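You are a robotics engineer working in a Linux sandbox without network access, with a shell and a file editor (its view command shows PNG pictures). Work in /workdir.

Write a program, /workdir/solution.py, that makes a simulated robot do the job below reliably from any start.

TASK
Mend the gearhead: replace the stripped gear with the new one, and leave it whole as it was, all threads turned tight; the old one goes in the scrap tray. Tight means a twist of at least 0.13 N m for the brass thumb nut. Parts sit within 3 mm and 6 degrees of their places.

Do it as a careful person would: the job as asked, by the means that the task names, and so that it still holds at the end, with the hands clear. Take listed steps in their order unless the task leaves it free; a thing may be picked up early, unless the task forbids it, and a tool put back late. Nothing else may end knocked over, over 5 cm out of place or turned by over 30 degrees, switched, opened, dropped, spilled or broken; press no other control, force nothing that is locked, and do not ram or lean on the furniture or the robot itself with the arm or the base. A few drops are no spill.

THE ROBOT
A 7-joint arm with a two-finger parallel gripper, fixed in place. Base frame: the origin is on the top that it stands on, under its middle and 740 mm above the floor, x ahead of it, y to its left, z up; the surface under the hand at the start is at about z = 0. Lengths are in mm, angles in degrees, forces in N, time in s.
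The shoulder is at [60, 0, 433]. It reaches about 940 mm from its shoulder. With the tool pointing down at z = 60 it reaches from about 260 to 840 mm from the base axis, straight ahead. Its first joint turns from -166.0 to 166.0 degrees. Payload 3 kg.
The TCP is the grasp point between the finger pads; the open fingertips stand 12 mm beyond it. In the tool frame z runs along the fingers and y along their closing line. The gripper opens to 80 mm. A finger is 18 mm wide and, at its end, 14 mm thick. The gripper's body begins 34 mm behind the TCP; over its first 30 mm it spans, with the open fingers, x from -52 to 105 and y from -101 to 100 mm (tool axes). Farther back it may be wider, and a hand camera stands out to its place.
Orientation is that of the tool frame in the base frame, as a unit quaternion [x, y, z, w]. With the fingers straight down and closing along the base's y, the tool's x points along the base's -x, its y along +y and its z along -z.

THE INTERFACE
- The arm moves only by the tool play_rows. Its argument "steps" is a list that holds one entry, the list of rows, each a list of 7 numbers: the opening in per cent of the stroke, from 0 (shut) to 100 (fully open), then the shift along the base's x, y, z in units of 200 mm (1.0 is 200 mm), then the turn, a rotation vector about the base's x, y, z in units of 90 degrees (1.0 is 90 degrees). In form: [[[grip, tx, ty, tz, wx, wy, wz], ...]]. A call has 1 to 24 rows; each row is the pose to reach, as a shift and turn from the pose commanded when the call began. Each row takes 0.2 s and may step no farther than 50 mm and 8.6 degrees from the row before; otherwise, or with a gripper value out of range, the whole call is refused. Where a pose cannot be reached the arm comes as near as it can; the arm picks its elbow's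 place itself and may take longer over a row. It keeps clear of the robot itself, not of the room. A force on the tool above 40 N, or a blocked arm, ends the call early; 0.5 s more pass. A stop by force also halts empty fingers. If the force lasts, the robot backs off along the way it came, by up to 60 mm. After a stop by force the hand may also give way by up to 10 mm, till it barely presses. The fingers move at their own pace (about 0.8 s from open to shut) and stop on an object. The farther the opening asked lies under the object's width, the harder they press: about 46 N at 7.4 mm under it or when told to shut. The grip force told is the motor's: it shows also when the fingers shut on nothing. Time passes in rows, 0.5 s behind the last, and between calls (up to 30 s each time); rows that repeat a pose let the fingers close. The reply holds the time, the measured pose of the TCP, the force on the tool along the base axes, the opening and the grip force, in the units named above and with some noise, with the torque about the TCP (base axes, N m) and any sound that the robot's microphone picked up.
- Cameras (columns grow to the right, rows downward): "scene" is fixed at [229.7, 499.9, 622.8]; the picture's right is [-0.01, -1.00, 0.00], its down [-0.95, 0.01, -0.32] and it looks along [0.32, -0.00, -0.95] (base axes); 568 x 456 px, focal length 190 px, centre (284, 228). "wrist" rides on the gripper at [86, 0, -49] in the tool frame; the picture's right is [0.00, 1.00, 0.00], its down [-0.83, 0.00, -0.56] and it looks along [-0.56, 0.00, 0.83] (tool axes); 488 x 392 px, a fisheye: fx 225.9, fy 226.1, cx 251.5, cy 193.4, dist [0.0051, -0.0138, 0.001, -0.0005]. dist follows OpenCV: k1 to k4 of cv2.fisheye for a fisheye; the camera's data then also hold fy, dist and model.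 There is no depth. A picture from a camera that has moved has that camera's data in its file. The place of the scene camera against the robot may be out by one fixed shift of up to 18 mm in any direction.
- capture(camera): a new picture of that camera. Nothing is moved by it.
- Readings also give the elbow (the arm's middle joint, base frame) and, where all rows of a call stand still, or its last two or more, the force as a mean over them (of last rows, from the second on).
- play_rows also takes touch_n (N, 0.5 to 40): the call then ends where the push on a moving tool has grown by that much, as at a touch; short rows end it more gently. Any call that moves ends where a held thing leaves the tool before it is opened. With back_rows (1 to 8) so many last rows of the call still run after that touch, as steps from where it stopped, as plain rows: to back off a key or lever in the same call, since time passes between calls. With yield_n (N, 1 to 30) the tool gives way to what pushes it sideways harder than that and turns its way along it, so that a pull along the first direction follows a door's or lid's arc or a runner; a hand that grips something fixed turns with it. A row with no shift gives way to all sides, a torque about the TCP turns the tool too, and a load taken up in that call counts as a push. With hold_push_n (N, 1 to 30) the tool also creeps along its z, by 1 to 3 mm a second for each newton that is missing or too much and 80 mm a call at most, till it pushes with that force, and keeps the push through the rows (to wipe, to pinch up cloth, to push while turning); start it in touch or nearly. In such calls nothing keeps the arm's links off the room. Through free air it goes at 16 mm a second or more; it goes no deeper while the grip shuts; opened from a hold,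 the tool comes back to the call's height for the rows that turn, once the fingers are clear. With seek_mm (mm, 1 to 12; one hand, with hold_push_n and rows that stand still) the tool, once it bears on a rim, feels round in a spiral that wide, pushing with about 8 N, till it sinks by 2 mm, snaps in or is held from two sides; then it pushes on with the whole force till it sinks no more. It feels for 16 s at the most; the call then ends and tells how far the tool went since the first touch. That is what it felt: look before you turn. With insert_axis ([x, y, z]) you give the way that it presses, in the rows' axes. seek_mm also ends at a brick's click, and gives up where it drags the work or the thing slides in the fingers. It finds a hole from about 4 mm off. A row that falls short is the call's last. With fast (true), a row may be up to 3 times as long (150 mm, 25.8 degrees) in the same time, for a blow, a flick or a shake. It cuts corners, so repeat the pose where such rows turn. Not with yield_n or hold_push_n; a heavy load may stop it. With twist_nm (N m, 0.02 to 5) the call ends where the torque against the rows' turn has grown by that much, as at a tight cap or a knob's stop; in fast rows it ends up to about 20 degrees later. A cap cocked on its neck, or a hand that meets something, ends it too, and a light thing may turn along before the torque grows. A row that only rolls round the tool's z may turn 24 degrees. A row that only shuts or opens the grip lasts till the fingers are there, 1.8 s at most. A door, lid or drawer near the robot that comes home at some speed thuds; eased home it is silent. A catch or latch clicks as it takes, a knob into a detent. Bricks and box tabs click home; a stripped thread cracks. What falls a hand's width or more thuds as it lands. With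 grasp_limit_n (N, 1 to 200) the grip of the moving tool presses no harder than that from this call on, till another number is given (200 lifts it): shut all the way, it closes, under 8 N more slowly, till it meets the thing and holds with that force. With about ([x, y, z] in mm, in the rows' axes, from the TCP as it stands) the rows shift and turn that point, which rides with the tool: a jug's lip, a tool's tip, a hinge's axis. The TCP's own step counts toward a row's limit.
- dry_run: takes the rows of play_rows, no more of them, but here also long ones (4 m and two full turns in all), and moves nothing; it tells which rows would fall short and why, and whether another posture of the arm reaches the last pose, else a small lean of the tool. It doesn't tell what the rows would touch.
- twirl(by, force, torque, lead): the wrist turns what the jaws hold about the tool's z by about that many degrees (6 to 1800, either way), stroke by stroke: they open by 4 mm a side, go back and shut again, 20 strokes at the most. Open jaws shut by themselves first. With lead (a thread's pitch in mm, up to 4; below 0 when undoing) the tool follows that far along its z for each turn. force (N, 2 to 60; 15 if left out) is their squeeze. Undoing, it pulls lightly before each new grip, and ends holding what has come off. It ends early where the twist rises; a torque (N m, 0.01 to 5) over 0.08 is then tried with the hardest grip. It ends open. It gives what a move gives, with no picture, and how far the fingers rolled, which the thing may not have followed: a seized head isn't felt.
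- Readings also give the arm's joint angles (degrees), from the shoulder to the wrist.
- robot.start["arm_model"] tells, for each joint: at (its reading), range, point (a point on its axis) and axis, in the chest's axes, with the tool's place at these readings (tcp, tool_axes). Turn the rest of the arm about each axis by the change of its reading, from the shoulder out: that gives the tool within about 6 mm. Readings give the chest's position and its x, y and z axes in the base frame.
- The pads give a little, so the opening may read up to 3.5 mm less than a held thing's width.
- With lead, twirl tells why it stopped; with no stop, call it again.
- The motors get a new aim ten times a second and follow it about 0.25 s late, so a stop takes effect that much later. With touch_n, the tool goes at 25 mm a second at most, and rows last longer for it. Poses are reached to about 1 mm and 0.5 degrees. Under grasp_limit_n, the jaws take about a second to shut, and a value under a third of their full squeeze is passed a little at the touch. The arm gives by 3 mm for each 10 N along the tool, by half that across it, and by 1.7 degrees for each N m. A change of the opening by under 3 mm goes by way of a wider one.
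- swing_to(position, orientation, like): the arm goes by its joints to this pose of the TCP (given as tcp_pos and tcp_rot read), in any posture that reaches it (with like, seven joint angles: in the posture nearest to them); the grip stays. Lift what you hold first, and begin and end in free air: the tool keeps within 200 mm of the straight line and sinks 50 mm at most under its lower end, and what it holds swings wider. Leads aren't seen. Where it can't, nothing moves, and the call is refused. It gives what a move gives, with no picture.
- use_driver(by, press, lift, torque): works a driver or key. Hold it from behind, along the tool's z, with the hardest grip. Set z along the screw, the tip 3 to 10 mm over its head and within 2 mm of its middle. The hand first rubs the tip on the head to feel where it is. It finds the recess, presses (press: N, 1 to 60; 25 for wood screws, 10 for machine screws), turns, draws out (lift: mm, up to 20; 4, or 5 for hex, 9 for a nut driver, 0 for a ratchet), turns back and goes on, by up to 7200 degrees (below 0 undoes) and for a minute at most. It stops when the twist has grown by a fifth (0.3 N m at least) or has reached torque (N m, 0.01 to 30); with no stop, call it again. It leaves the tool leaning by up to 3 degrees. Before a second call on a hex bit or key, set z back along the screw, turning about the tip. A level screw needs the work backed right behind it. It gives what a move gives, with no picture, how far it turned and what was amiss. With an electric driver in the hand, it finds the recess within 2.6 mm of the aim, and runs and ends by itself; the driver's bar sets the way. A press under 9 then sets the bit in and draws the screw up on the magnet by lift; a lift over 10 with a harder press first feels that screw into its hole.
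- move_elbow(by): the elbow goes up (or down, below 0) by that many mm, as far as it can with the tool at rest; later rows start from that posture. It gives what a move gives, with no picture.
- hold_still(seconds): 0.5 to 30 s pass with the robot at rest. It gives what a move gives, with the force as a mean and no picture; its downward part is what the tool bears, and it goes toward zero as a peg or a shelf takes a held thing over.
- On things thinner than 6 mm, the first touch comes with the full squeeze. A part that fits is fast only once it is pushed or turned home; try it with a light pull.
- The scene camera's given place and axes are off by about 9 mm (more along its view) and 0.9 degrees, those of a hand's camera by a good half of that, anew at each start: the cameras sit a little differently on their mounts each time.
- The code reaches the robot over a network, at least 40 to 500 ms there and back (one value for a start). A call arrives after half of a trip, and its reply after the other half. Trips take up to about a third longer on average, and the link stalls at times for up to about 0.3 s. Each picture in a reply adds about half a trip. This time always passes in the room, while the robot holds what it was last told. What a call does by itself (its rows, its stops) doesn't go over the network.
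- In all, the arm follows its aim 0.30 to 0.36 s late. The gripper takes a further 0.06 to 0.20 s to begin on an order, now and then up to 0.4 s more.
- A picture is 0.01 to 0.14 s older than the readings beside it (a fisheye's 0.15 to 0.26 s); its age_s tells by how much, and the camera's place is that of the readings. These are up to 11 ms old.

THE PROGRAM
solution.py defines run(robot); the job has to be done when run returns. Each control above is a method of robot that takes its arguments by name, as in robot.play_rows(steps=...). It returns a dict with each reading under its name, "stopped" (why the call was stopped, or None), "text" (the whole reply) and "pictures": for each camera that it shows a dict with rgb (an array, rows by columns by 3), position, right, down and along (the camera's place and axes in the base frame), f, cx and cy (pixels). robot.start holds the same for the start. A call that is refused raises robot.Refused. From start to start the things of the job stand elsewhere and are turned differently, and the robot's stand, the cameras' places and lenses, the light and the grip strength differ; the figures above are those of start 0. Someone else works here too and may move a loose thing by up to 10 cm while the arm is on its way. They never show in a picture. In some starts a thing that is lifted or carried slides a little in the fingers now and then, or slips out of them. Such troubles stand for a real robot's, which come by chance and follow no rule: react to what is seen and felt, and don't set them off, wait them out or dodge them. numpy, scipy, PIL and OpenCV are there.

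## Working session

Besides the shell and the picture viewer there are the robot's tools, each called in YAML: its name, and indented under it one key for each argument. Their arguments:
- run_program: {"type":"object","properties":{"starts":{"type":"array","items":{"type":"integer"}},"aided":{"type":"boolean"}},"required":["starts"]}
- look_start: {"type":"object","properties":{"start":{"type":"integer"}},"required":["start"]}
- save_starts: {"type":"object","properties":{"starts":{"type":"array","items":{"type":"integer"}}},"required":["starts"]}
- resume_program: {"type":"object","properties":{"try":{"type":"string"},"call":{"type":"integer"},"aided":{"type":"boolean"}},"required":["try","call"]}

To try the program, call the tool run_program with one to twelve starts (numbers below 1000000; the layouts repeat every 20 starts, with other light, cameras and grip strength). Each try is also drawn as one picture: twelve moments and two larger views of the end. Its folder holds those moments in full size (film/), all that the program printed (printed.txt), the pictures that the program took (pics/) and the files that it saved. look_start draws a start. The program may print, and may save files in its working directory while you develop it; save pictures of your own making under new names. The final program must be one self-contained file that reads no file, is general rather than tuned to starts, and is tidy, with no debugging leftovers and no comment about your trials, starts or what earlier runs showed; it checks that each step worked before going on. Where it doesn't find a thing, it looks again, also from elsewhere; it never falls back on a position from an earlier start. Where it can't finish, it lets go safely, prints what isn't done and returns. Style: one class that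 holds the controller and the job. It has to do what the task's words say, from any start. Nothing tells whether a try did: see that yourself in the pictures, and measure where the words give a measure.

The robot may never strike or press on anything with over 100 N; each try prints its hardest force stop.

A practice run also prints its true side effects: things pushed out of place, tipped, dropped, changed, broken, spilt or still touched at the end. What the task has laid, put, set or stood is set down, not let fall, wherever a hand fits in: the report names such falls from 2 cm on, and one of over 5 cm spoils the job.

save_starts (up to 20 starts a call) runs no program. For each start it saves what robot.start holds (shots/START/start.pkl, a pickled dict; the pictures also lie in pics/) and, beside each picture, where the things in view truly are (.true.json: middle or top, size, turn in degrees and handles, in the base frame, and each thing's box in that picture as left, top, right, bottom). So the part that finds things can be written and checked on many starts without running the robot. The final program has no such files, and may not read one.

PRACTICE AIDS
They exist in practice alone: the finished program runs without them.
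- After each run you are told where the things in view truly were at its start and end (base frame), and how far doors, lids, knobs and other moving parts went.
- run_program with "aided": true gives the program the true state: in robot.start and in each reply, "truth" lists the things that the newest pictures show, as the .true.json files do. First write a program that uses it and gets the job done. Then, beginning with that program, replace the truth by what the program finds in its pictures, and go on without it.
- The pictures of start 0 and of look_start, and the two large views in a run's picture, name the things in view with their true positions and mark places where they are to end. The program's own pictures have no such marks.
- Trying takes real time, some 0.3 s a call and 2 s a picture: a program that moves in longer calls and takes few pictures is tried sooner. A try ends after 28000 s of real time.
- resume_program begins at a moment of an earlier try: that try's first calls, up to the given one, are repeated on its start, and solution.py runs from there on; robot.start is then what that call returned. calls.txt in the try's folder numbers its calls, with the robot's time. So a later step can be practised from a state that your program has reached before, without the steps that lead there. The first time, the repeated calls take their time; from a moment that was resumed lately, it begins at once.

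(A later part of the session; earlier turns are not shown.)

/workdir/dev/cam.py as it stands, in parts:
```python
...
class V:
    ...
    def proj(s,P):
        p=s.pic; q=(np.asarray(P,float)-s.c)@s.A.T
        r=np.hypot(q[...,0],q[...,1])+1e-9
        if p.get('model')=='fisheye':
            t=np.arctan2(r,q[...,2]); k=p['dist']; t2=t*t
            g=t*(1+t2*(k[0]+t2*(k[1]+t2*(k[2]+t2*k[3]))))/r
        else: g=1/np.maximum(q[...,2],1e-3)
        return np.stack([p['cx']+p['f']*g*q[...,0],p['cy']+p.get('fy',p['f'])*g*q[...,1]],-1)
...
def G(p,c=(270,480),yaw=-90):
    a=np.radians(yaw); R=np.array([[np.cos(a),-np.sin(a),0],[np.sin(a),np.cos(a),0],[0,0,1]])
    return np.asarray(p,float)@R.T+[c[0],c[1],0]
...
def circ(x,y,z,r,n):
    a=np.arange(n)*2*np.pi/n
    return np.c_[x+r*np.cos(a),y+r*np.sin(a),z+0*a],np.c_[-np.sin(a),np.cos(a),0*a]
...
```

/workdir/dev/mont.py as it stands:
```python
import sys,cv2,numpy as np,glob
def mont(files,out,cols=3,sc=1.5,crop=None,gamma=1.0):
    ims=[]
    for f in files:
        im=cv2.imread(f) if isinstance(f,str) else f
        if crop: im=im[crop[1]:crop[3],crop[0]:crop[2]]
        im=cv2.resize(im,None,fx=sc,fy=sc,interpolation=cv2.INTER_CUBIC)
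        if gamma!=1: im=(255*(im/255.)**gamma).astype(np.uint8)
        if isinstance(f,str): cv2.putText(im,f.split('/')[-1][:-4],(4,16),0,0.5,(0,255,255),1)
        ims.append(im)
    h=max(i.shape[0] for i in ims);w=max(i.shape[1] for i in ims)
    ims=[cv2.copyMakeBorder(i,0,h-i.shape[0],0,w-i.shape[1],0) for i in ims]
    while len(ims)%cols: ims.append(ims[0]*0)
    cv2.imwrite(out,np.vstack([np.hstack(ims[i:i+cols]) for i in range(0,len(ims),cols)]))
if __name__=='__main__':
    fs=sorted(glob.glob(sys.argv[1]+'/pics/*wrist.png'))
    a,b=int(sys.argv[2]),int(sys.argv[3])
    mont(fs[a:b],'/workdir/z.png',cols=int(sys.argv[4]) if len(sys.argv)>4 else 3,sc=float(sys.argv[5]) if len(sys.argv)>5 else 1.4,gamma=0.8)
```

View /workdir/z.png

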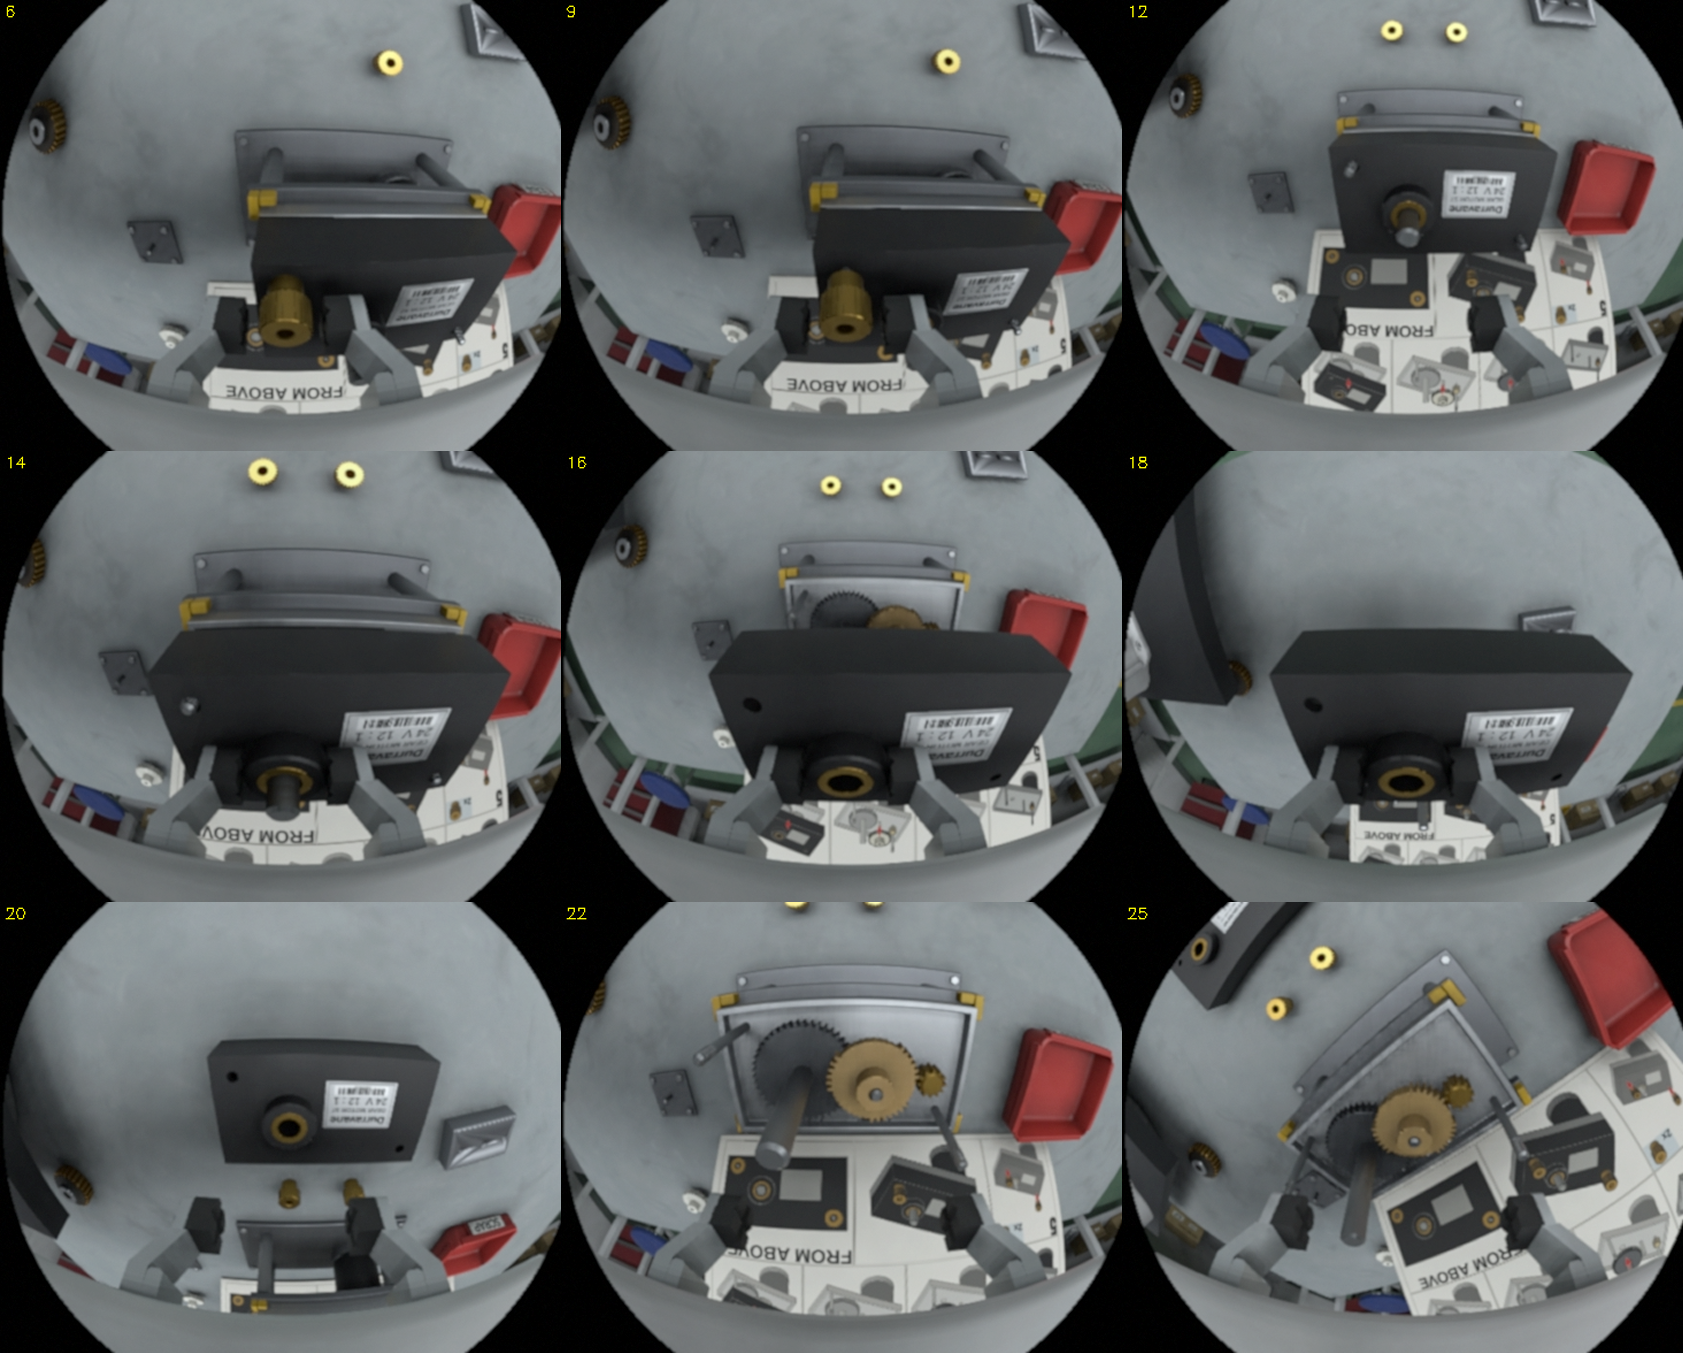

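```bash
cd /workdir && python3 - <<'E'
import sys,pickle,cv2; sys.path.insert(0,'dev')
from mont import mont
ims=[]
for r,idx in (('008',(3,4,7,8,9,11,12)),('009',(7,11,19)),('003',(11,12))):
    L=pickle.load(open('runs/%s_start0/log.pkl'%r,'rb'))
    for i in idx:
        im=L[i]['pic']['rgb'][60:380,90:410,::-1].copy(); cv2.putText(im,r+' '+str(i),(4,14),0,0.45,(0,255,255),1); ims.append(im)
mont(ims,'z.png',cols=4,sc=1.4,gamma=0.9)
E
```

```text
(no output)
```

View /workdir/z.png

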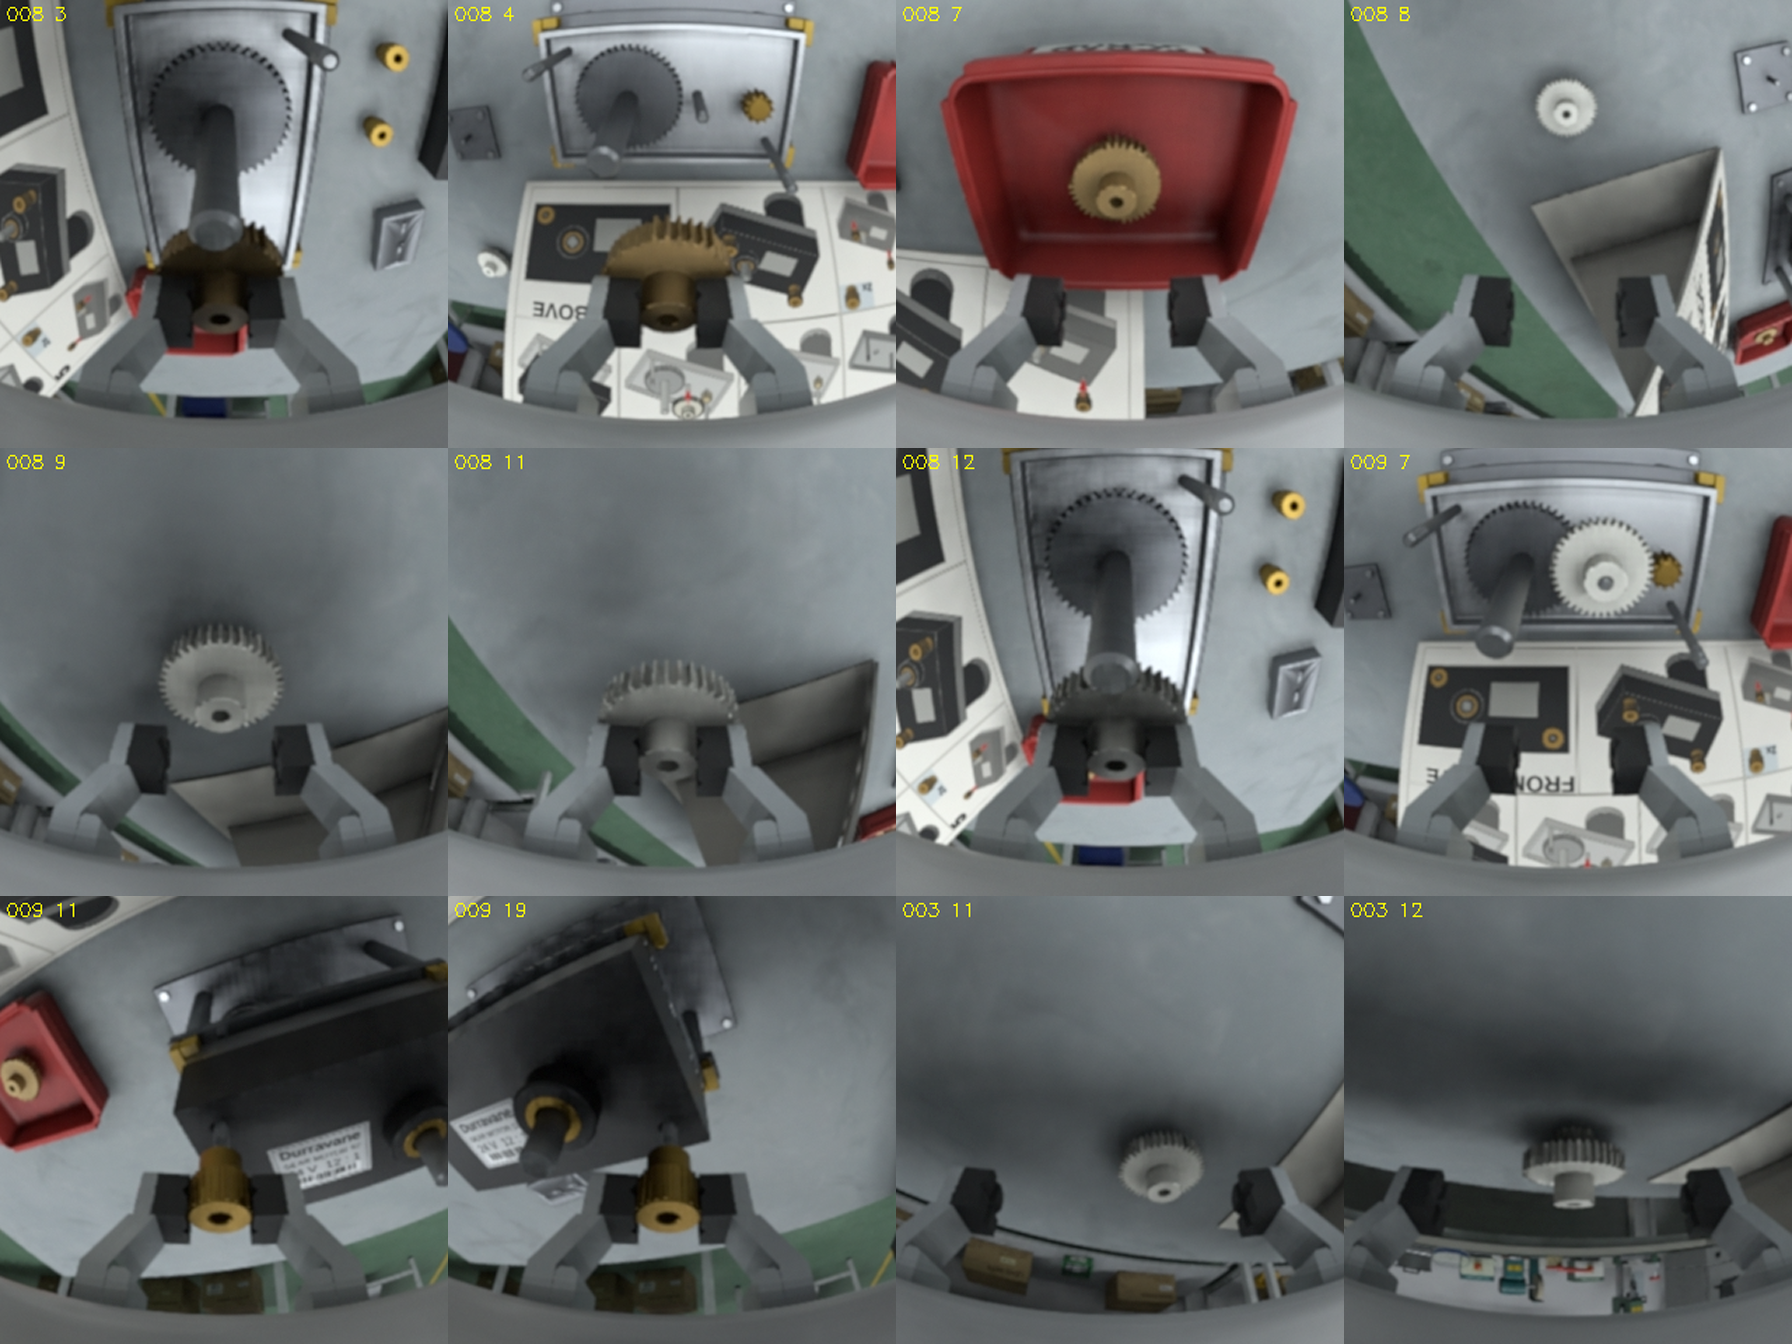

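```bash
cd /workdir && cat > dev/stats.py <<'E'
import sys,glob; sys.path.insert(0,'dev')
from cam import *
np.set_printoptions(precision=2,suppress=True,linewidth=200)
from collections import defaultdict
S=defaultdict(list)
for r in sorted(glob.glob('runs/010_*')):
    L=pickle.load(open(r+'/log.pkl','rb'))
    T={}
    for l in L:
        for t in l['truth']: T.setdefault(t['name'],t)
    c=T['gearhead cover']['centre']; yaw=T['gearhead cover']['yaw']
    tabs=[]
    for i in (0,2,3,4,5,6,7,9):
        v=V(L[i]['pic']); im=v.rgb.astype(float)
        def col(P):
            uv=v.proj(P); ok=(uv[:,0]>60)&(uv[:,0]<430)&(uv[:,1]>5)&(uv[:,1]<(250 if i else 450))
            if ok.mean()<.3: return None
            return np.median(im[uv[ok,1].round().astype(int),uv[ok,0].round().astype(int)],0)
        g=np.array([(x,y,0) for x in range(-300,300,20) for y in range(-250,-70,20)])
        tab=col(G(g,c,yaw))
        if tab is None: tab=tabs[-1] if tabs else None
        if tab is None: continue
        if i: tabs.append(tab)
        if i in(0,2,5,7): print(r[9:],i,tab,end=' | ')
        if i==0: continue
        tab=tabs[0]
        for n,P in dict(label=G([(x,y,141) for x in range(-40,0,3) for y in (-22,-20,4,6)],c,yaw),cover=G([(x,y,141) for x in range(-60,60,5) for y in (-33,)],c,yaw),nut=G(circ(-56,27,165,7,12)[0],c,yaw),tray=G([(-250+x,40+y,4) for x in(-20,0,20) for y in (-20,0,20)],c,yaw),gear=circ(*T['new gear']['centre'][:2],22,15,12)[0],table=G(g,c,yaw)).items():
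            k=col(P)
            if k is not None:
                l=np.log((k+4)/(tab+4)); S[n].append([l[1],(l[0]+l[1])/2-l[2],l[0]-l[1]])
    print()
for n,a in S.items(): print(n,len(a),np.percentile(a,[0,10,50,90,100],axis=0).T.tolist().__repr__() if 0 else [np.percentile(np.array(a)[:,k],[0,10,50,90,100]) for k in range(3)])
print([t for t in T.values() if 'leaf' in t['name'] or 'tray' in t['name']])
E
python3 dev/stats.py
```

```text
start1 0 [138. 147. 159.] | start1 2 [138. 149. 158.] | start1 5 [140. 151. 160.] | start1 7 [139. 149. 158.] | 
start10 0 [ 99. 107. 110.] | start10 2 [117. 125. 128.] | start10 5 [108. 115. 118.] | start10 7 [120. 128. 130.] | 
start11 0 [116. 118. 114.] | start11 2 [97.5 98.5 95. ] | start11 5 [104.5 106.  102. ] | start11 7 [95. 96. 92.] | 
start12 0 [130. 126. 120.] | start12 2 [155. 152. 145.] | start12 5 [142. 140. 133.] | start12 7 [131. 129. 122.] | 
start2 0 [119. 117. 116.] | start2 2 [123. 122. 121.] | start2 5 [144. 143. 143.] | start2 7 [122. 120. 120.] | 
start26 0 [127. 129. 126.] | start26 2 [88. 94. 93.] | start26 5 [ 97. 104. 104.] | start26 7 [90.  96.5 96. ] | 
start3 0 [154. 155. 162.] | start3 2 [136. 137. 143.] | start3 5 [130. 130. 137.] | start3 7 [123. 123. 130.] | 
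start4 0 [139. 136. 133.] | start4 2 [113. 109. 107.] | start4 5 [130. 126. 124.] | start4 7 [117. 113. 111.] | 
start5 0 [120. 121. 115.] | start5 2 [122.  124.5 118. ] | start5 5 [138. 141. 135.] | start5 7 [119. 123. 117.] | 
start7 0 [131. 132. 131.] | start7 2 [100.  98.  95.] | start7 5 [108. 107. 104.] | start7 7 [100.  97.  95.] | 
start8 0 [112. 116. 123.] | start8 2 [120.5 120.  124. ] | start8 5 [124. 123. 127.] | start8 7 [114. 113. 117.] | 
start9 0 [167.5 158.  149. ] | start9 2 [135. 142. 142.] | start9 5 [144.5 152.  152. ] | start9 7 [131. 138. 138.] | 
label 83 [array([-1.22, -0.77, -0.09,  0.27,  0.42]), array([-0.  ,  0.  ,  0.01,  0.03,  0.07]), array([0.01, 0.02, 0.03, 0.04, 0.07])]
cover 83 [array([-1.28, -1.07, -0.75, -0.2 ,  0.11]), array([-0.02, -0.  ,  0.01,  0.04,  0.48]), array([-0.01,  0.01,  0.04,  0.05,  0.11])]
nut 72 [array([-1.55, -0.84, -0.5 ,  0.21,  0.38]), array([0.  , 0.09, 0.47, 0.82, 0.94]), array([0.02, 0.06, 0.2 , 0.26, 0.86])]
tray 74 [array([-1.34, -0.91, -0.72, -0.5 , -0.1 ]), array([0.02, 0.41, 0.49, 0.61, 0.99]), array([0.03, 0.72, 0.84, 1.05, 1.15])]
gear 76 [array([-1.76, -0.19,  0.17,  0.45,  0.55]), array([-0.01,  0.05,  0.07,  0.08,  0.72]), array([0.  , 0.03, 0.04, 0.05, 0.28])]
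table 84 [array([-0.16, -0.06,  0.02,  0.13,  0.19]), array([-0.02, -0.01, -0.  ,  0.  ,  0.01]), array([-0.01, -0.  ,  0.  ,  0.01,  0.02])]
[{'name': 'scrap tray', 'top': [310.0, 730.0, 4.0], 'size': [124.0, 104.0], 'yaw': -90.0}, {'name': 'leaflet', 'centre': [534.0, 492.0, 133.0], 'size': [420.0, 193.0, 265.0], 'yaw': -90.0, 'tilt': 0, 'foot_top_z': [0.0, 265.0]}]
```

```bash
cd /workdir && python3 - <<'E'
import json,glob,numpy as np,pickle
for s in range(20):
    T={}
    for f in glob.glob(f'shots/{s}/pics/*.true.json'):
        for t in json.load(open(f))['things']: T.setdefault(t['name'],t)
    st=pickle.load(open(f'shots/{s}/start.pkl','rb')); m=st['arm_model']
    sh=np.array(m['point'][0])+st['chest position']
    g=np.array(T['new gear']['centre']); c=np.array(T['gearhead cover']['centre']); tr=np.array(T['scrap tray']['top'])
    f=lambda p:'%4.0f@%4.0f'%(np.hypot(*(p-sh)[:2]),np.degrees(np.arctan2(*(p-sh)[1::-1])))
    P=np.array(m['point'])
    print(s,sh,'gear',f(g),'head',f(c),T['gearhead cover']['yaw'],'tray',f(tr),'tcp',f(np.array(st['tcp_pos'])),st['tcp_pos'][2],'j',np.round(st['joint angles']).astype(int),'d %.0f'%np.linalg.norm(P[4]-P[1]))
E
```

```text
0 [ 60.    0.  433.1] gear  509@  28 head  524@  66 -90.0 tray  772@  71 tcp  511@  83 350.4 j [ 82   0   1 132   0  49  83] d 441
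1 [5.990e+01 2.000e-01 4.332e+02] gear  505@  51 head  478@  64 -90.0 tray  724@  70 tcp  428@ 110 416.6 j [ 92 -21  17 142   7  58 104] d 391
2 [6.020e+01 1.000e-01 4.331e+02] gear  288@ -26 head  419@ -40 180.0 tray  649@ -29 tcp  392@ -54 371.3 j [-53 -23   0 152   0  51 -54] d 337
3 [ 6.010e+01 -2.000e-01  4.331e+02] gear  641@  11 head  465@  28 0.0 tray  305@  58 tcp  436@  37 402.0 j [ 49 -18 -12 142  -4  56  40] d 390
4 [6.01e+01 1.00e-01 4.33e+02] gear  334@  52 head  502@  59 -90.0 tray  743@  66 tcp  462@  20 325.2 j [ 17  -6   2 142   0  43  19] d 387
5 [ 5.99e+01 -1.00e-01  4.33e+02] gear  411@  79 head  461@  56 -90.0 tray  698@  65 tcp  436@  37 418.5 j [ 44 -18  -7 140  -3  58  39] d 398
6 [ 5.98e+01 -1.00e-01  4.33e+02] gear  465@  43 head  546@  62 -90.0 tray  789@  68 tcp  394@  27 384.6 j [ 25 -24   2 150   1  53  26] d 345
7 [ 6.000e+01 -2.000e-01  4.331e+02] gear  638@  65 head  506@  72 -90.0 tray  757@  75 tcp  536@  89 360.3 j [ 89   3   0 126   0  51  88] d 468
8 [ 60.   0. 433.] gear  371@  26 head  437@   6 -135.0 tray  668@  17 tcp  387@ -23 419.7 j [-22 -28  -1 148  -1  59 -22] d 356
9 [6.01e+01 1.00e-01 4.33e+02] gear  515@  52 head  524@  66 -90.0 tray  771@  71 tcp  418@  49 399.1 j [ 48 -20   1 145   0  55  48] d 373
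10 [ 5.990e+01 -1.000e-01  4.331e+02] gear  254@  37 head  479@  64 -90.0 tray  725@  70 tcp  529@  82 371.1 j [ 82   1   0 127   0  52  82] d 464
11 [ 6.00e+01 -2.00e-01  4.33e+02] gear  464@  37 head  493@  18 -135.0 tray  738@  24 tcp  457@  -3 344.7 j [  1  -9  -4 142  -1  46  -2] d 387
12 [6.00e+01 1.00e-01 4.33e+02] gear  489@  47 head  524@  66 -90.0 tray  772@  71 tcp  491@  95 396.1 j [ 50 -10  44 132   8  55  88] d 439
13 [ 59.9   0.  433. ] gear  213@ -14 head  437@   6 -135.0 tray  668@  17 tcp  427@  13 424.7 j [ 11 -20   2 141   1  59  12] d 393
14 [5.99e+01 1.00e-01 4.33e+02] gear  350@  41 head  492@  77 -90.0 tray  745@  78 tcp  517@ 119 348.4 j [119   1   0 131   0  48 119] d 446
15 [ 59.9   0.  433. ] gear  296@  60 head  479@  64 -90.0 tray  725@  70 tcp  474@  43 383.0 j [ 40  -9   3 137   1  52  43] d 416
16 [ 6.000e+01 -2.000e-01  4.331e+02] gear  602@  24 head  520@  38 0.0 tray  394@  66 tcp  430@  -8 318.7 j [  8 -10 -16 148  -4  42  -5] d 355
17 [6.010e+01 1.000e-01 4.331e+02] gear  496@  17 head  502@  59 -90.0 tray  743@  66 tcp  445@  83 323.0 j [ 75  -8   8 146   2  42  82] d 370
18 [6.00e+01 1.00e-01 4.33e+02] gear  285@ -48 head  528@ -37 180.0 tray  761@ -28 tcp  398@ -51 398.7 j [-51 -24   0 149   0  56 -51] d 354
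19 [6.000e+01 1.000e-01 4.329e+02] gear  290@  30 head  524@  66 -90.0 tray  772@  71 tcp  490@ 107 376.7 j [ 46 -12  60 134  13  53  97] d 431
```

```bash
mkdir -p /workdir/src && cd /workdir && cat > src/p1_geometry.py <<'E'
"""Mend a gearhead: take off the thumb nuts and the cover, swap the stripped gear, close it up again.

Lengths are in mm, angles in degrees. A pose is a 4x4 matrix. A solid is a convex body, given as rows
(n, d) with n.p + d <= 0 inside. The gearhead's frame lies on the table under the middle of the case,
with x along its long side; a loose part's frame lies in the middle of its underside.
"""
import cv2
import numpy as np
from numpy.linalg import inv, norm
from scipy.ndimage import map_coordinates
from scipy.optimize import least_squares
from scipy.spatial.transform import Rotation


# ---------------------------------------------------------------- geometry

def frame(origin=(0, 0, 0), turn=(0, 0, 0)):
    """The pose with this origin and this rotation vector."""
    pose = np.eye(4)
    pose[:3, :3] = Rotation.from_rotvec(np.array(turn, float), degrees=True).as_matrix()
    pose[:3, 3] = origin
    return pose


def level(x=0.0, y=0.0, z=0.0, yaw=0.0):
    return frame((x, y, z), (0, 0, yaw))


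def lean(angle):
    return frame(turn=(0, angle, 0))


def turn_of(pose):
    return Rotation.from_matrix(pose[:3, :3]).as_rotvec(degrees=True)


def shifted(pose, by):
    return frame(by) @ pose


def apply(pose, points):
    return np.asarray(points, float) @ pose[:3, :3].T + pose[:3, 3]


def heading(vector):
    return np.degrees(np.arctan2(vector[1], vector[0]))


def tilt_of(pose):
    return np.degrees(np.arccos(np.clip(pose[2, 2], -1, 1)))


def wrap(angle):
    return (angle + 180) % 360 - 180


def box(x0, x1, y0, y1, z0, z1):
    return np.array([[-1, 0, 0, x0], [1, 0, 0, -x1], [0, -1, 0, y0],
                     [0, 1, 0, -y1], [0, 0, -1, z0], [0, 0, 1, -z1]], float)


def drum(radius, z0, z1, x=0.0, y=0.0):
    around = ring(1, 0, 24)
    sides = np.c_[around, -radius - around @ (x, y, 0)]
    return np.vstack([sides, [0, 0, -1, z0], [0, 0, 1, -z1]])


def placed(pose, solids):
    back = inv(pose)
    return [solid @ back for solid in solids]


def clearance(points, solids):
    """A lower bound of the distance from any of the points to any of the solids."""
    return min((points @ solid[:, :3].T + solid[:, 3]).max(axis=-1).min() for solid in solids)


def hidden(points, eye, solids):
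    """Which of the points have one of the solids between them and the eye."""
    mask = np.zeros(points.shape[:-1], bool)
    for solid in solids:
        near = points @ solid[:, :3].T + solid[:, 3]
        rate = solid[:, :3] @ eye + solid[:, 3] - near
        cross = -near / np.where(np.abs(rate) < 1e-9, 1e-9, rate)
        enter = np.where(rate <= -1e-9, cross, 0).max(axis=-1).clip(min=0)
        leave = np.where(rate > -1e-9, cross, 1).min(axis=-1).clip(max=1)
        mask |= enter < leave
    return mask


def ring(radius, z, count=16, x=0.0, y=0.0):
    angle = np.arange(count) * 2 * np.pi / count
    return np.c_[x + radius * np.cos(angle), y + radius * np.sin(angle), np.full(count, float(z))]


def lattice(xs, ys, zs):
    return np.stack(np.meshgrid(xs, ys, zs, indexing="ij"), axis=-1).reshape(-1, 3).astype(float)


def circle(radius, z, count, x=0.0, y=0.0):
    """Points on a level circle, each with its tangent, as rows of six numbers."""
    return np.c_[ring(radius, z, count, x, y), np.cross((0, 0, 1), ring(1, 0, count))]


def line(start, end, count):
    """Points on a line, each with its tangent."""
    start, span = np.array(start, float), np.subtract(end, start)
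    return np.c_[start + np.outer((np.arange(count) + 0.5) / count, span), np.tile(span / norm(span), (count, 1))]


def loop(corners, count):
    return np.vstack([line(corners[i - 1], corners[i], count) for i in range(len(corners))])


def rectangle(x0, x1, y0, y1, z, count):
    return loop([(x0, y0, z), (x1, y0, z), (x1, y1, z), (x0, y1, z)], count)


E
cat > src/p2_things.py <<'E'
# ---------------------------------------------------------------- the things of the job
#
# marks:  what a thing looks like from afar: rows (cue, points on it, points beside it, low, high); the cue's
#         mean on it less that beside it counts for nothing at low and fully at high.
# edges:  its sharp edges, for measuring its pose.
# drums:  the cylinders (radius, bottom, top) of a round part.

DOWN = np.diag([1.0, -1.0, -1.0, 1.0])
NONE = np.zeros((0, 3))
STUDS = ((-56.0, 27.0), (56.0, -27.0))
SHAFT_X, PIN_X = 23.0, -13.0
RIM_Z, GEAR_SEAT_Z, NUT_SEAT_Z, STUD_TOP_Z, SHAFT_TOP_Z, PIN_TOP_Z = 106.0, 98.0, 141.0, 153.0, 176.0, 130.0

COVER = {
    "name": "cover",
    "marks": [("bright", lattice(range(-38, 0, 6), range(-20, 6, 6), [35]),
               rectangle(-50, 9, -32, 17, 35, 6)[:, :3], 0.0, 0.4),
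              ("yellow", ring(7, 48, 8, SHAFT_X), ring(24, 35, 8, SHAFT_X), -0.03, 0.15),
              ("bright", rectangle(-80, 80, -50, 50, 35, 6)[:, :3], rectangle(-63, 63, -33, 33, 35, 6)[:, :3],
               -0.4, 0.3)],
    "edges": np.vstack([rectangle(-70, 70, -40, 40, 35, 24), rectangle(-42, 2, -24, 8, 35, 12)]),
    "solids": [box(-70, 70, -40, 40, 0, 35), drum(16, 35, 48, SHAFT_X)],
}
CLOSED_GEARHEAD = {
    "marks": [(cue, on + (0, 0, RIM_Z), off + (0, 0, RIM_Z), low, high) for cue, on, off, low, high in COVER["marks"]]
    + [("yellow", ring(6, 161, 8, x, y), ring(22, 161, 8, x, y), 0.0, 0.3) for x, y in STUDS]
    + [("bright", NONE, rectangle(-95, 95, -62, 62, 141, 6)[:, :3], -0.3, 0.0)],
}
STAND = [box(-101, 101, -61, 61, 0, 8), box(-80, 80, -50, 50, 0, 107), drum(7, 0, SHAFT_TOP_Z, SHAFT_X),
         drum(28, 0, 122, SHAFT_X), drum(24, 0, 133, PIN_X)] + [drum(4, 0, STUD_TOP_Z, x, y) for x, y in STUDS]
TRAY = {
    "name": "tray",
    "marks": [("red", rectangle(-65, 65, -55, 55, 38, 6)[:, :3], rectangle(-86, 86, -76, 76, 38, 6)[:, :3], 0.2, 1.0),
              ("red", lattice((-40, 0, 40), (-30, 0, 30), [20]), NONE, 0.2, 0.5)],
    "solids": [box(-75, 75, -65, 65, 0, 42)],
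}
LEAFLET = {
    "marks": [("paper", lattice(range(-195, 196, 26), [-92], [9]), lattice(range(-195, 196, 26), [-110], [0]), 0.0, 0.8)]
    + [("paper", np.array([(side * 203, -97 + 0.58 * z, z) for z in (20, 60, 100)], float),
        np.array([(side * 222, -97 + 0.58 * z, z) for z in (20, 60, 100)], float), -0.5, 0.8) for side in (-1, 1)]
    + [("paper", lattice(range(-195, 196, 13), (-65, -60), [60]), NONE, 0.1, 0.4)],
    "edges": loop([(-210, -96, 2), (210, -96, 2), (210, 54, 264), (-210, 54, 264)], 24),
    "solids": [np.array([[-1, 0, 0, -211], [1, 0, 0, -211], [0, 0, 1, -266], [0, -0.868, 0.497, -85.0],
                         [0, 0.988, 0.157, -96.0]])],
}
E
cat > src/p3_vision.py <<'E'


# ---------------------------------------------------------------- pictures

def camera_pose(view, mount=None):
    """The camera's pose, corrected for the way it sits on its mount."""
    mount = view["mount"] if mount is None else mount
    return view["given"] @ frame(mount[:3], mount[3:])


def project(view, points, camera=None):
    """Where points lie in the picture."""
    camera = camera_pose(view) if camera is None else camera
    local = (points - camera[:3, 3]) @ camera[:3, :3]
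    if view.get("model") == "fisheye":
        radius = np.hypot(local[..., 0], local[..., 1]) + 1e-9
        angle = np.arctan2(radius, local[..., 2])
        scale = angle * np.polyval([*view["dist"][::-1], 1], np.minimum(angle, 1.5) ** 2) / radius
    else:
        scale = 1 / np.maximum(local[..., 2], 1e-3)
    return local[..., :2] * scale[..., None] * (view["f"], view.get("fy", view["f"])) + (view["cx"], view["cy"])


def pick(image, pixels):
    pixels = np.clip(pixels, -9, 9999).astype(np.float32)
    return cv2.remap(image, pixels.reshape(len(pixels), -1, 2), None, cv2.INTER_LINEAR).reshape(pixels.shape[:-1])


def make_view(picture, mount, tint=None):
    """A picture with its cues: brightness and colours, all taken against those of the table."""
    view = dict(picture, mount=mount, given=np.eye(4), blockers=[])
    left, _, right = np.linalg.svd(np.array([picture["right"], picture["down"], picture["along"]], float).T)
    view["given"][:3, :3], view["given"][:3, 3] = left @ right, picture["position"]
    rgb = np.asarray(picture["rgb"], np.float32)
    view["linear"] = (rgb / 255) ** 2.2
    lit = cv2.blur(rgb.max(axis=2), (3, 3)) > 9
    view["inside"] = cv2.erode(cv2.morphologyEx(lit.astype(np.float32), cv2.MORPH_CLOSE, np.ones((25, 25))),
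                               np.ones((7, 7)), borderValue=0)
    view["open"] = view["inside"].copy()
    if view.get("model") == "fisheye":
        view["open"][int(view["cy"] + 0.27 * view["f"]):] = 0
    red, green, blue = np.log(cv2.GaussianBlur(rgb, (0, 0), 0.7) + 4).transpose(2, 0, 1)
    colours = (red + green) / 2 - blue, red - green
    ground = project(view, lattice(range(-900, 901, 12), range(-900, 901, 12), [0]))
    ground = ground[pick(view["open"], ground) > 0.9].round().astype(int)[:, ::-1].T
    samples = np.stack([image[tuple(ground)] for image in (green, *colours)], axis=1)
    if tint is None:
        grey = samples[(np.abs(samples[:, 1:]) < (0.25, 0.15)).all(axis=1) & (samples[:, 0] > np.log(70))]
        tint = np.median(grey[:, 1:], axis=0)
        for _ in range(5):
            tint = np.median(grey[norm(grey[:, 1:] - tint, axis=1) < 0.04, 1:], axis=0)
    table = samples[norm(samples[:, 1:] - tint, axis=1) < 0.025, 0]
    bright = green - np.float32(np.median(table if len(table) > 20 else green))
    yellow, red = colours[0] - np.float32(tint[0]), colours[1] - np.float32(tint[1])
    view.update(tint=tint, bright=bright, red=red.clip(0, 1),
                yellow=yellow.clip(0, 0.6) * ramp(red, 0.6, 0.4),
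                paper=ramp(bright, 0.0, 0.2) * ramp(yellow, 0.015, 0.045) * ramp(yellow, 0.3, 0.2))
    return view


def ramp(value, low, high):
    return np.clip((value - low) / (high - low), 0, 1)


def ground_grid(centre, reach, step):
    offsets = np.arange(-reach, reach + step / 2, step)
    return np.stack(np.meshgrid(centre[0] + offsets, centre[1] + offsets, [0.0]), axis=-1)[:, :, 0]


def layer(views, cue, points):
    """The cue's mean at these points over the views that show them, and the number of those views."""
    total = count = 0
    for view in views:
        pixels = project(view, points)
        shown = (pick(view["open"], pixels) > 0.9) & ~hidden(points, camera_pose(view)[:3, 3], view["blockers"])
        total, count = total + pick(view[cue], pixels) * shown, count + shown
    return (total / np.maximum(count, 1)).astype(np.float32), count


def search(views, marks, centre, reach, step, yaws=(0,), most=1):
    """The best matches of the marks round a centre, as (score, level pose), the best first."""
    margin = int(max(norm(np.vstack(mark[1:3])[:, :2], axis=1).max() for mark in marks) / step) + 2
    grid = ground_grid(centre, (int(reach / step) + margin) * step, step)
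    size = len(grid) - 2 * margin
    layers = {}

    def mean(cue, points):
        total = np.zeros((size, size), np.float32)
        for x, y, z in points:
            if (cue, z) not in layers:
                layers[cue, z] = layer(views, cue, grid + (0, 0, z))[0]
            column, row = margin + round(x / step), margin + round(y / step)
            total += layers[cue, z][row:row + size, column:column + size]
        return total / max(len(points), 1)

    best, best_yaw = np.zeros((size, size), np.float32), np.zeros((size, size))
    for yaw in yaws:
        score, turn = 1, level(yaw=yaw)
        for cue, on, off, low, high in marks:
            contrast = (mean(cue, apply(turn, on)) - mean(cue, apply(turn, off)) - low) / (high - low)
            score = score * np.tanh(1.5 * contrast.clip(min=0))
        best_yaw[score > best] = yaw
        best = np.maximum(best, score)
    grid, matches = grid[margin:-margin, margin:-margin], []
    for _ in range(most):
        at = np.unravel_index(best.argmax(), best.shape)
        matches.append((float(best[at]), level(*grid[at], best_yaw[at])))
        best[norm(grid - grid[at], axis=-1) < margin * step] = 0
    return matches


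def visible_edges(view, thing, pose):
    """The thing's edges, in its own frame, that this view should show."""
    camera = camera_pose(view)
    eye = apply(inv(pose), camera[:3, 3])
    if "drums" in thing:
        edges = [circle(BORE, z, 16) for z in (0, thing["drums"][-1][2])]
        for radius, bottom, top in thing["drums"]:
            edges += [circle(radius, z, 16 + int(1.4 * radius)) for z in (bottom, top)]
            spread = np.degrees(np.arccos(min(radius / (norm(eye[:2]) + 1e-6), 1)))
            for side in (-1, 1) if spread > 60 else ():
                limb = level(yaw=heading(eye) + side * spread)
                edges.append(line(apply(limb, (radius, 0, bottom)), apply(limb, (radius, 0, top)), 4))
        edges = np.vstack(edges)
    else:
        edges = thing["edges"]
    shown = ~hidden(edges[:, :3], eye, [solid + (0, 0, 0, 0.2) for solid in thing["solids"] if "edges" not in thing
                                        or thing is not LEAFLET])
    points = apply(pose, edges[:, :3])
    shown &= ~hidden(points, camera[:3, 3], view["blockers"])
    return edges[shown & (pick(view["inside"], project(view, points, camera)) > 0.9)]


def nearest_edges(view, edges, pose, reach):
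    """For each edge point: the picture's edge found across it within reach pixels, its normal, its distance."""
    pixels = project(view, apply(pose, edges[:, :3]))
    along = project(view, apply(pose, edges[:, :3] + 0.1 * edges[:, 3:])) - pixels
    along /= norm(along, axis=1, keepdims=True) + 1e-12
    across = along[:, ::-1] * (-1, 1)
    steps = np.arange(-reach - 1, reach + 1.01, 0.25)
    probes = pixels[:, None] + steps[:, None] * across[:, None]
    profile = sum(np.stack([pick(channel, probes + side * along[:, None]) for channel in cv2.split(view["linear"])],
                           axis=-1) for side in (-1, 0, 1)) / 3
    slope, steps = norm(profile[:, 8:] - profile[:, :-8], axis=2), steps[4:-4]
    peaks = np.zeros(slope.shape, bool)
    peaks[:, 1:-1] = (slope[:, 1:-1] >= slope[:, 2:]) & (slope[:, 1:-1] > slope[:, :-2])
    contrast = slope / (norm(profile[:, 4:-4], axis=2) + 0.01)
    merit = peaks * (contrast > 0.1) * np.sqrt(slope) * np.exp(-0.5 * (steps / reach) ** 2)
    chosen = merit.argmax(axis=1)
    weights = (slope - 0.8 * slope[np.arange(len(slope)), chosen][:, None]).clip(min=0)
    weights *= np.abs(steps - steps[chosen][:, None]) < 1.3
    offset = (weights @ steps) / (weights.sum(axis=1) + 1e-12)
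    offset[merit.max(axis=1) <= 0] = np.inf
    return pixels + offset.clip(-99, 99)[:, None] * across, across, offset


def fit(views, thing, pose, free, reaches=(4, 2, 2), calibrate=False):
    """Moves a pose along the free ones of its six axes till the thing's edges lie on those of the pictures.

    Gives the share of the edges that do so, and the pose. To calibrate, the hand camera's mount is moved too.
    """
    mount, count = views[0]["mount"], len(free)

    def moved(values):
        step = np.zeros(6)
        step[list(free)] = values[:count]
        return pose @ frame(step[:3], step[3:]), values[count:] if calibrate else None

    def misfit(values):
        trial, trial_mount = moved(values)
        return np.concatenate([((project(view, apply(trial, points), camera_pose(view, trial_mount)) - pixels)
                                * across).sum(axis=1) for view, points, pixels, across in pairs] + [0.03 * values])

    for reach in (*reaches, None):
        pairs, offsets = [], [np.array([np.inf])]
        for view in views:
            edges = visible_edges(view, thing, pose)
            if len(edges):
                pixels, across, offset = nearest_edges(view, edges, pose, reach or 2)
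                found = np.isfinite(offset)
                pairs.append((view, edges[found, :3], pixels[found], across[found]))
                offsets.append(offset)
        if reach is None or not pairs:
            return float(np.exp(-0.5 * (np.concatenate(offsets) / 0.7) ** 2).mean()), pose
        start = np.r_[np.zeros(count), mount if calibrate else []]
        pose, new_mount = moved(least_squares(misfit, start + 1e-3, loss="cauchy", f_scale=reach / 6, diff_step=None,
                                              max_nfev=12, x_scale="jac").x)
        if calibrate:
            mount[:] = new_mount
E
cat > dev/lib.py <<'E'
import glob,pickle,json,time,sys
src=''.join(open(f).read() for f in sorted(glob.glob('/workdir/src/p[1-3]_*.py')))
exec(compile(src,'src','exec'))
np.set_printoptions(precision=2,suppress=True,linewidth=200)
sys.path.insert(0,'/workdir/dev')
from mont import mont
def truth_of(L):
    T={}
    for l in L:
        for t in l.get('truth') or []:
            if 'centre' in t or 'top' in t: T.setdefault(t['name'],t)
    return T
def draw(view,thing,pose,sc=3,pad=25):
    e=visible_edges(view,thing,pose); im=cv2.resize(np.asarray(view['rgb'])[...,::-1],None,fx=sc,fy=sc,interpolation=cv2.INTER_CUBIC)
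    im=(255*(im/255.)**.8).astype(np.uint8)
    if not len(e): return im[:50,:50]
    uv=project(view,apply(pose,e[:,:3]))
    for u in uv: cv2.circle(im,tuple((((u+.5)*sc-.5)*16).astype(int)),16,(0,255,0),-1,cv2.LINE_AA,4)
    a=np.maximum((uv.min(0)-pad)*sc,0).astype(int); b=((uv.max(0)+pad)*sc).astype(int)
    return im[a[1]:b[1],a[0]:b[0]]
E
cat > dev/t1.py <<'E'
from lib import *
for s in range(20):
    st=pickle.load(open(f'/workdir/shots/{s}/start.pkl','rb'))
    T={}
    for f in glob.glob(f'/workdir/shots/{s}/pics/*.true.json'):
        for t in json.load(open(f))['things']: T.setdefault(t['name'],t)
    c=T['gearhead cover']; out=''
    t0=time.time()
    for cam in ('scene','wrist'):
        v=make_view(st['pictures'][cam],np.zeros(6))
        m=search([v],CLOSED_GEARHEAD['marks'],(0,0),800,4,range(0,360,8),3)
        out+=' %s %s '%(cam,v['tint'])+' '.join('%.2f(%d,%d)'%(sc,norm(p[:2,3]-c['centre'][:2]),wrap(heading(p[:,0])-c['yaw'])) for sc,p in m)
    print(s,out,'%.1fs'%(time.time()-t0))
E
cd dev && python3 t1.py
```

```text
0  scene [-0.01 -0.02] 0.90(7,2) 0.12(155,-166) 0.04(239,66) wrist [-0.06 -0.07] 0.93(7,2) 0.22(624,-118) 0.11(116,-134) 5.0s
1  scene [-0.11 -0.06] 0.61(11,2) 0.25(650,114) 0.24(1013,122) wrist [-0.1  -0.07] 0.13(110,-158) 0.11(726,-70) 0.07(770,-158) 4.9s
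2  scene [0.02 0.02] 0.77(2,-4) 0.27(454,-164) 0.19(508,-156) wrist [0.   0.01] 0.79(4,4) 0.30(561,156) 0.09(145,44) 4.7s
3  scene [-0.05 -0.  ] 0.82(7,0) 0.14(558,-160) 0.13(606,-160) wrist [-0.05 -0.  ] 0.83(7,0) 0.23(371,112) 0.20(545,64) 4.7s
4  scene [0.03 0.02] 0.93(10,2) 0.08(148,-166) 0.02(106,122) wrist [0.1  0.08] 0.13(732,58) 0.10(137,-46) 0.05(297,130) 4.8s
5  scene [ 0.04 -0.01] 0.93(20,2) 0.26(920,41) 0.13(829,-77) wrist [ 0.04 -0.02] 0.85(5,2) 0.19(850,41) 0.07(147,-166) 4.9s
6  scene [0.08 0.01] 0.92(14,2) 0.24(982,41) 0.13(885,-77) wrist [0.09 0.02] 0.85(16,2) 0.33(946,34) 0.14(238,-158) 5.0s
7  scene [ 0.   -0.01] 0.84(28,2) 0.24(885,114) 0.22(783,114) wrist [0.03 0.01] 0.93(20,2) 0.20(600,41) 0.03(133,-118) 4.7s
8  scene [-0.07 -0.03] 0.92(8,7) 0.22(1002,47) 0.12(801,-105) wrist [-0.03  0.  ] 0.86(13,-1) 0.14(733,-65) 0.11(795,-1) 4.0s
9  scene [0.1  0.08] 0.86(8,2) 0.16(1014,-142) 0.12(182,-166) wrist [-0.03 -0.05] 0.87(4,2) 0.28(853,34) 0.14(129,-62) 3.3s
10  scene [-0.05 -0.06] 0.95(10,2) 0.29(771,114) 0.14(150,9) wrist [-0.06 -0.07] 0.95(10,2) 0.22(590,-118) 0.07(118,34) 4.5s
11  scene [ 0.02 -0.02] 0.94(3,-1) 0.16(827,-105) 0.09(119,-161) wrist [ 0.03 -0.01] 0.87(11,-1) 0.19(677,103) 0.15(577,-113) 4.6s
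12  scene [0.05 0.03] 0.52(366,26) 0.47(431,26) 0.46(428,17) wrist [0.06 0.02] 0.18(62,49) 0.15(686,49) 0.07(159,-142) 4.4s
13  scene [-0.01 -0.01] 0.90(5,-1) 0.19(713,-89) 0.12(756,-97) wrist [-0.03 -0.04] 0.93(11,-1) 0.24(638,31) 0.18(194,23) 4.8s
14  scene [-0.03 -0.02] 0.72(24,2) 0.39(1296,17) 0.26(915,122) wrist [-0.05 -0.06] 0.03(673,-118) 0.02(623,58) 0.01(585,58) 4.6s
15  scene [-0.03 -0.  ] 0.92(25,2) 0.15(174,26) 0.03(939,26) wrist [-0.03 -0.02] 0.78(10,2) 0.07(200,17) 0.04(127,-142) 4.5s
16  scene [0.07 0.05] 0.81(8,0) 0.04(126,-64) 0.04(116,-8) wrist [ 0.03 -0.02] 0.35(84,104) 0.11(635,112) 0.11(797,112) 4.5s
17  scene [-0.01 -0.01] 0.95(4,2) 0.32(764,114) 0.24(659,114) wrist [-0.03 -0.03] 0.23(597,-118) 0.09(64,49) 0.04(162,-142) 4.3s
18  scene [0.09 0.03] 0.84(26,-4) 0.09(104,20) 0.07(280,-148) wrist [0.09 0.06] 0.85(8,4) 0.19(608,-116) 0.13(220,-156) 4.0s
19  scene [0.05 0.01] 0.84(8,2) 0.34(1117,9) 0.22(726,-54) wrist [-0.   -0.04] 0.33(731,-134) 0.06(180,-134) 0.04(531,-14) 3.7s
```

```bash
cd /workdir/dev && cat > t2.py <<'E'
from lib import *
ims=[]
for s in (12,1,14,2,7):
    st=pickle.load(open(f'/workdir/shots/{s}/start.pkl','rb'))
    T={}
    for f in glob.glob(f'/workdir/shots/{s}/pics/*.true.json'):
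        for t in json.load(open(f))['things']: T.setdefault(t['name'],t)
    c=T['gearhead cover']
    v=make_view(st['pictures']['scene'],np.zeros(6))
    m=search([v],CLOSED_GEARHEAD['marks'],c['centre'],30,4,[c['yaw']])
    P=m[0][1]
    f=lambda cue,p: layer([v],cue,apply(P,p))[0].mean() if len(p) else 0
    print(s,m[0][0],[round(float(f(cue,a)-f(cue,b)),2) for cue,a,b,_,_ in CLOSED_GEARHEAD['marks']])
    ims.append(draw(v,COVER,P@level(z=106),4,20))
mont(ims,'../z.png',cols=5,sc=1)
E
python3 t2.py
```

```text
12 0.25594353675842285 [0.44, 0.22, 0.07, 0.12, 0.17, 0.22]
1 0.6064447164535522 [0.62, 0.34, 0.18, 0.22, 0.48, 0.1]
14 0.7374222278594971 [0.63, 0.38, 0.12, 0.36, 0.55, 0.05]
2 0.795200526714325 [0.74, 0.38, 0.31, 0.3, 0.57, 0.32]
7 0.8302029371261597 [0.71, 0.42, 0.27, 0.42, 0.48, 0.24]
```

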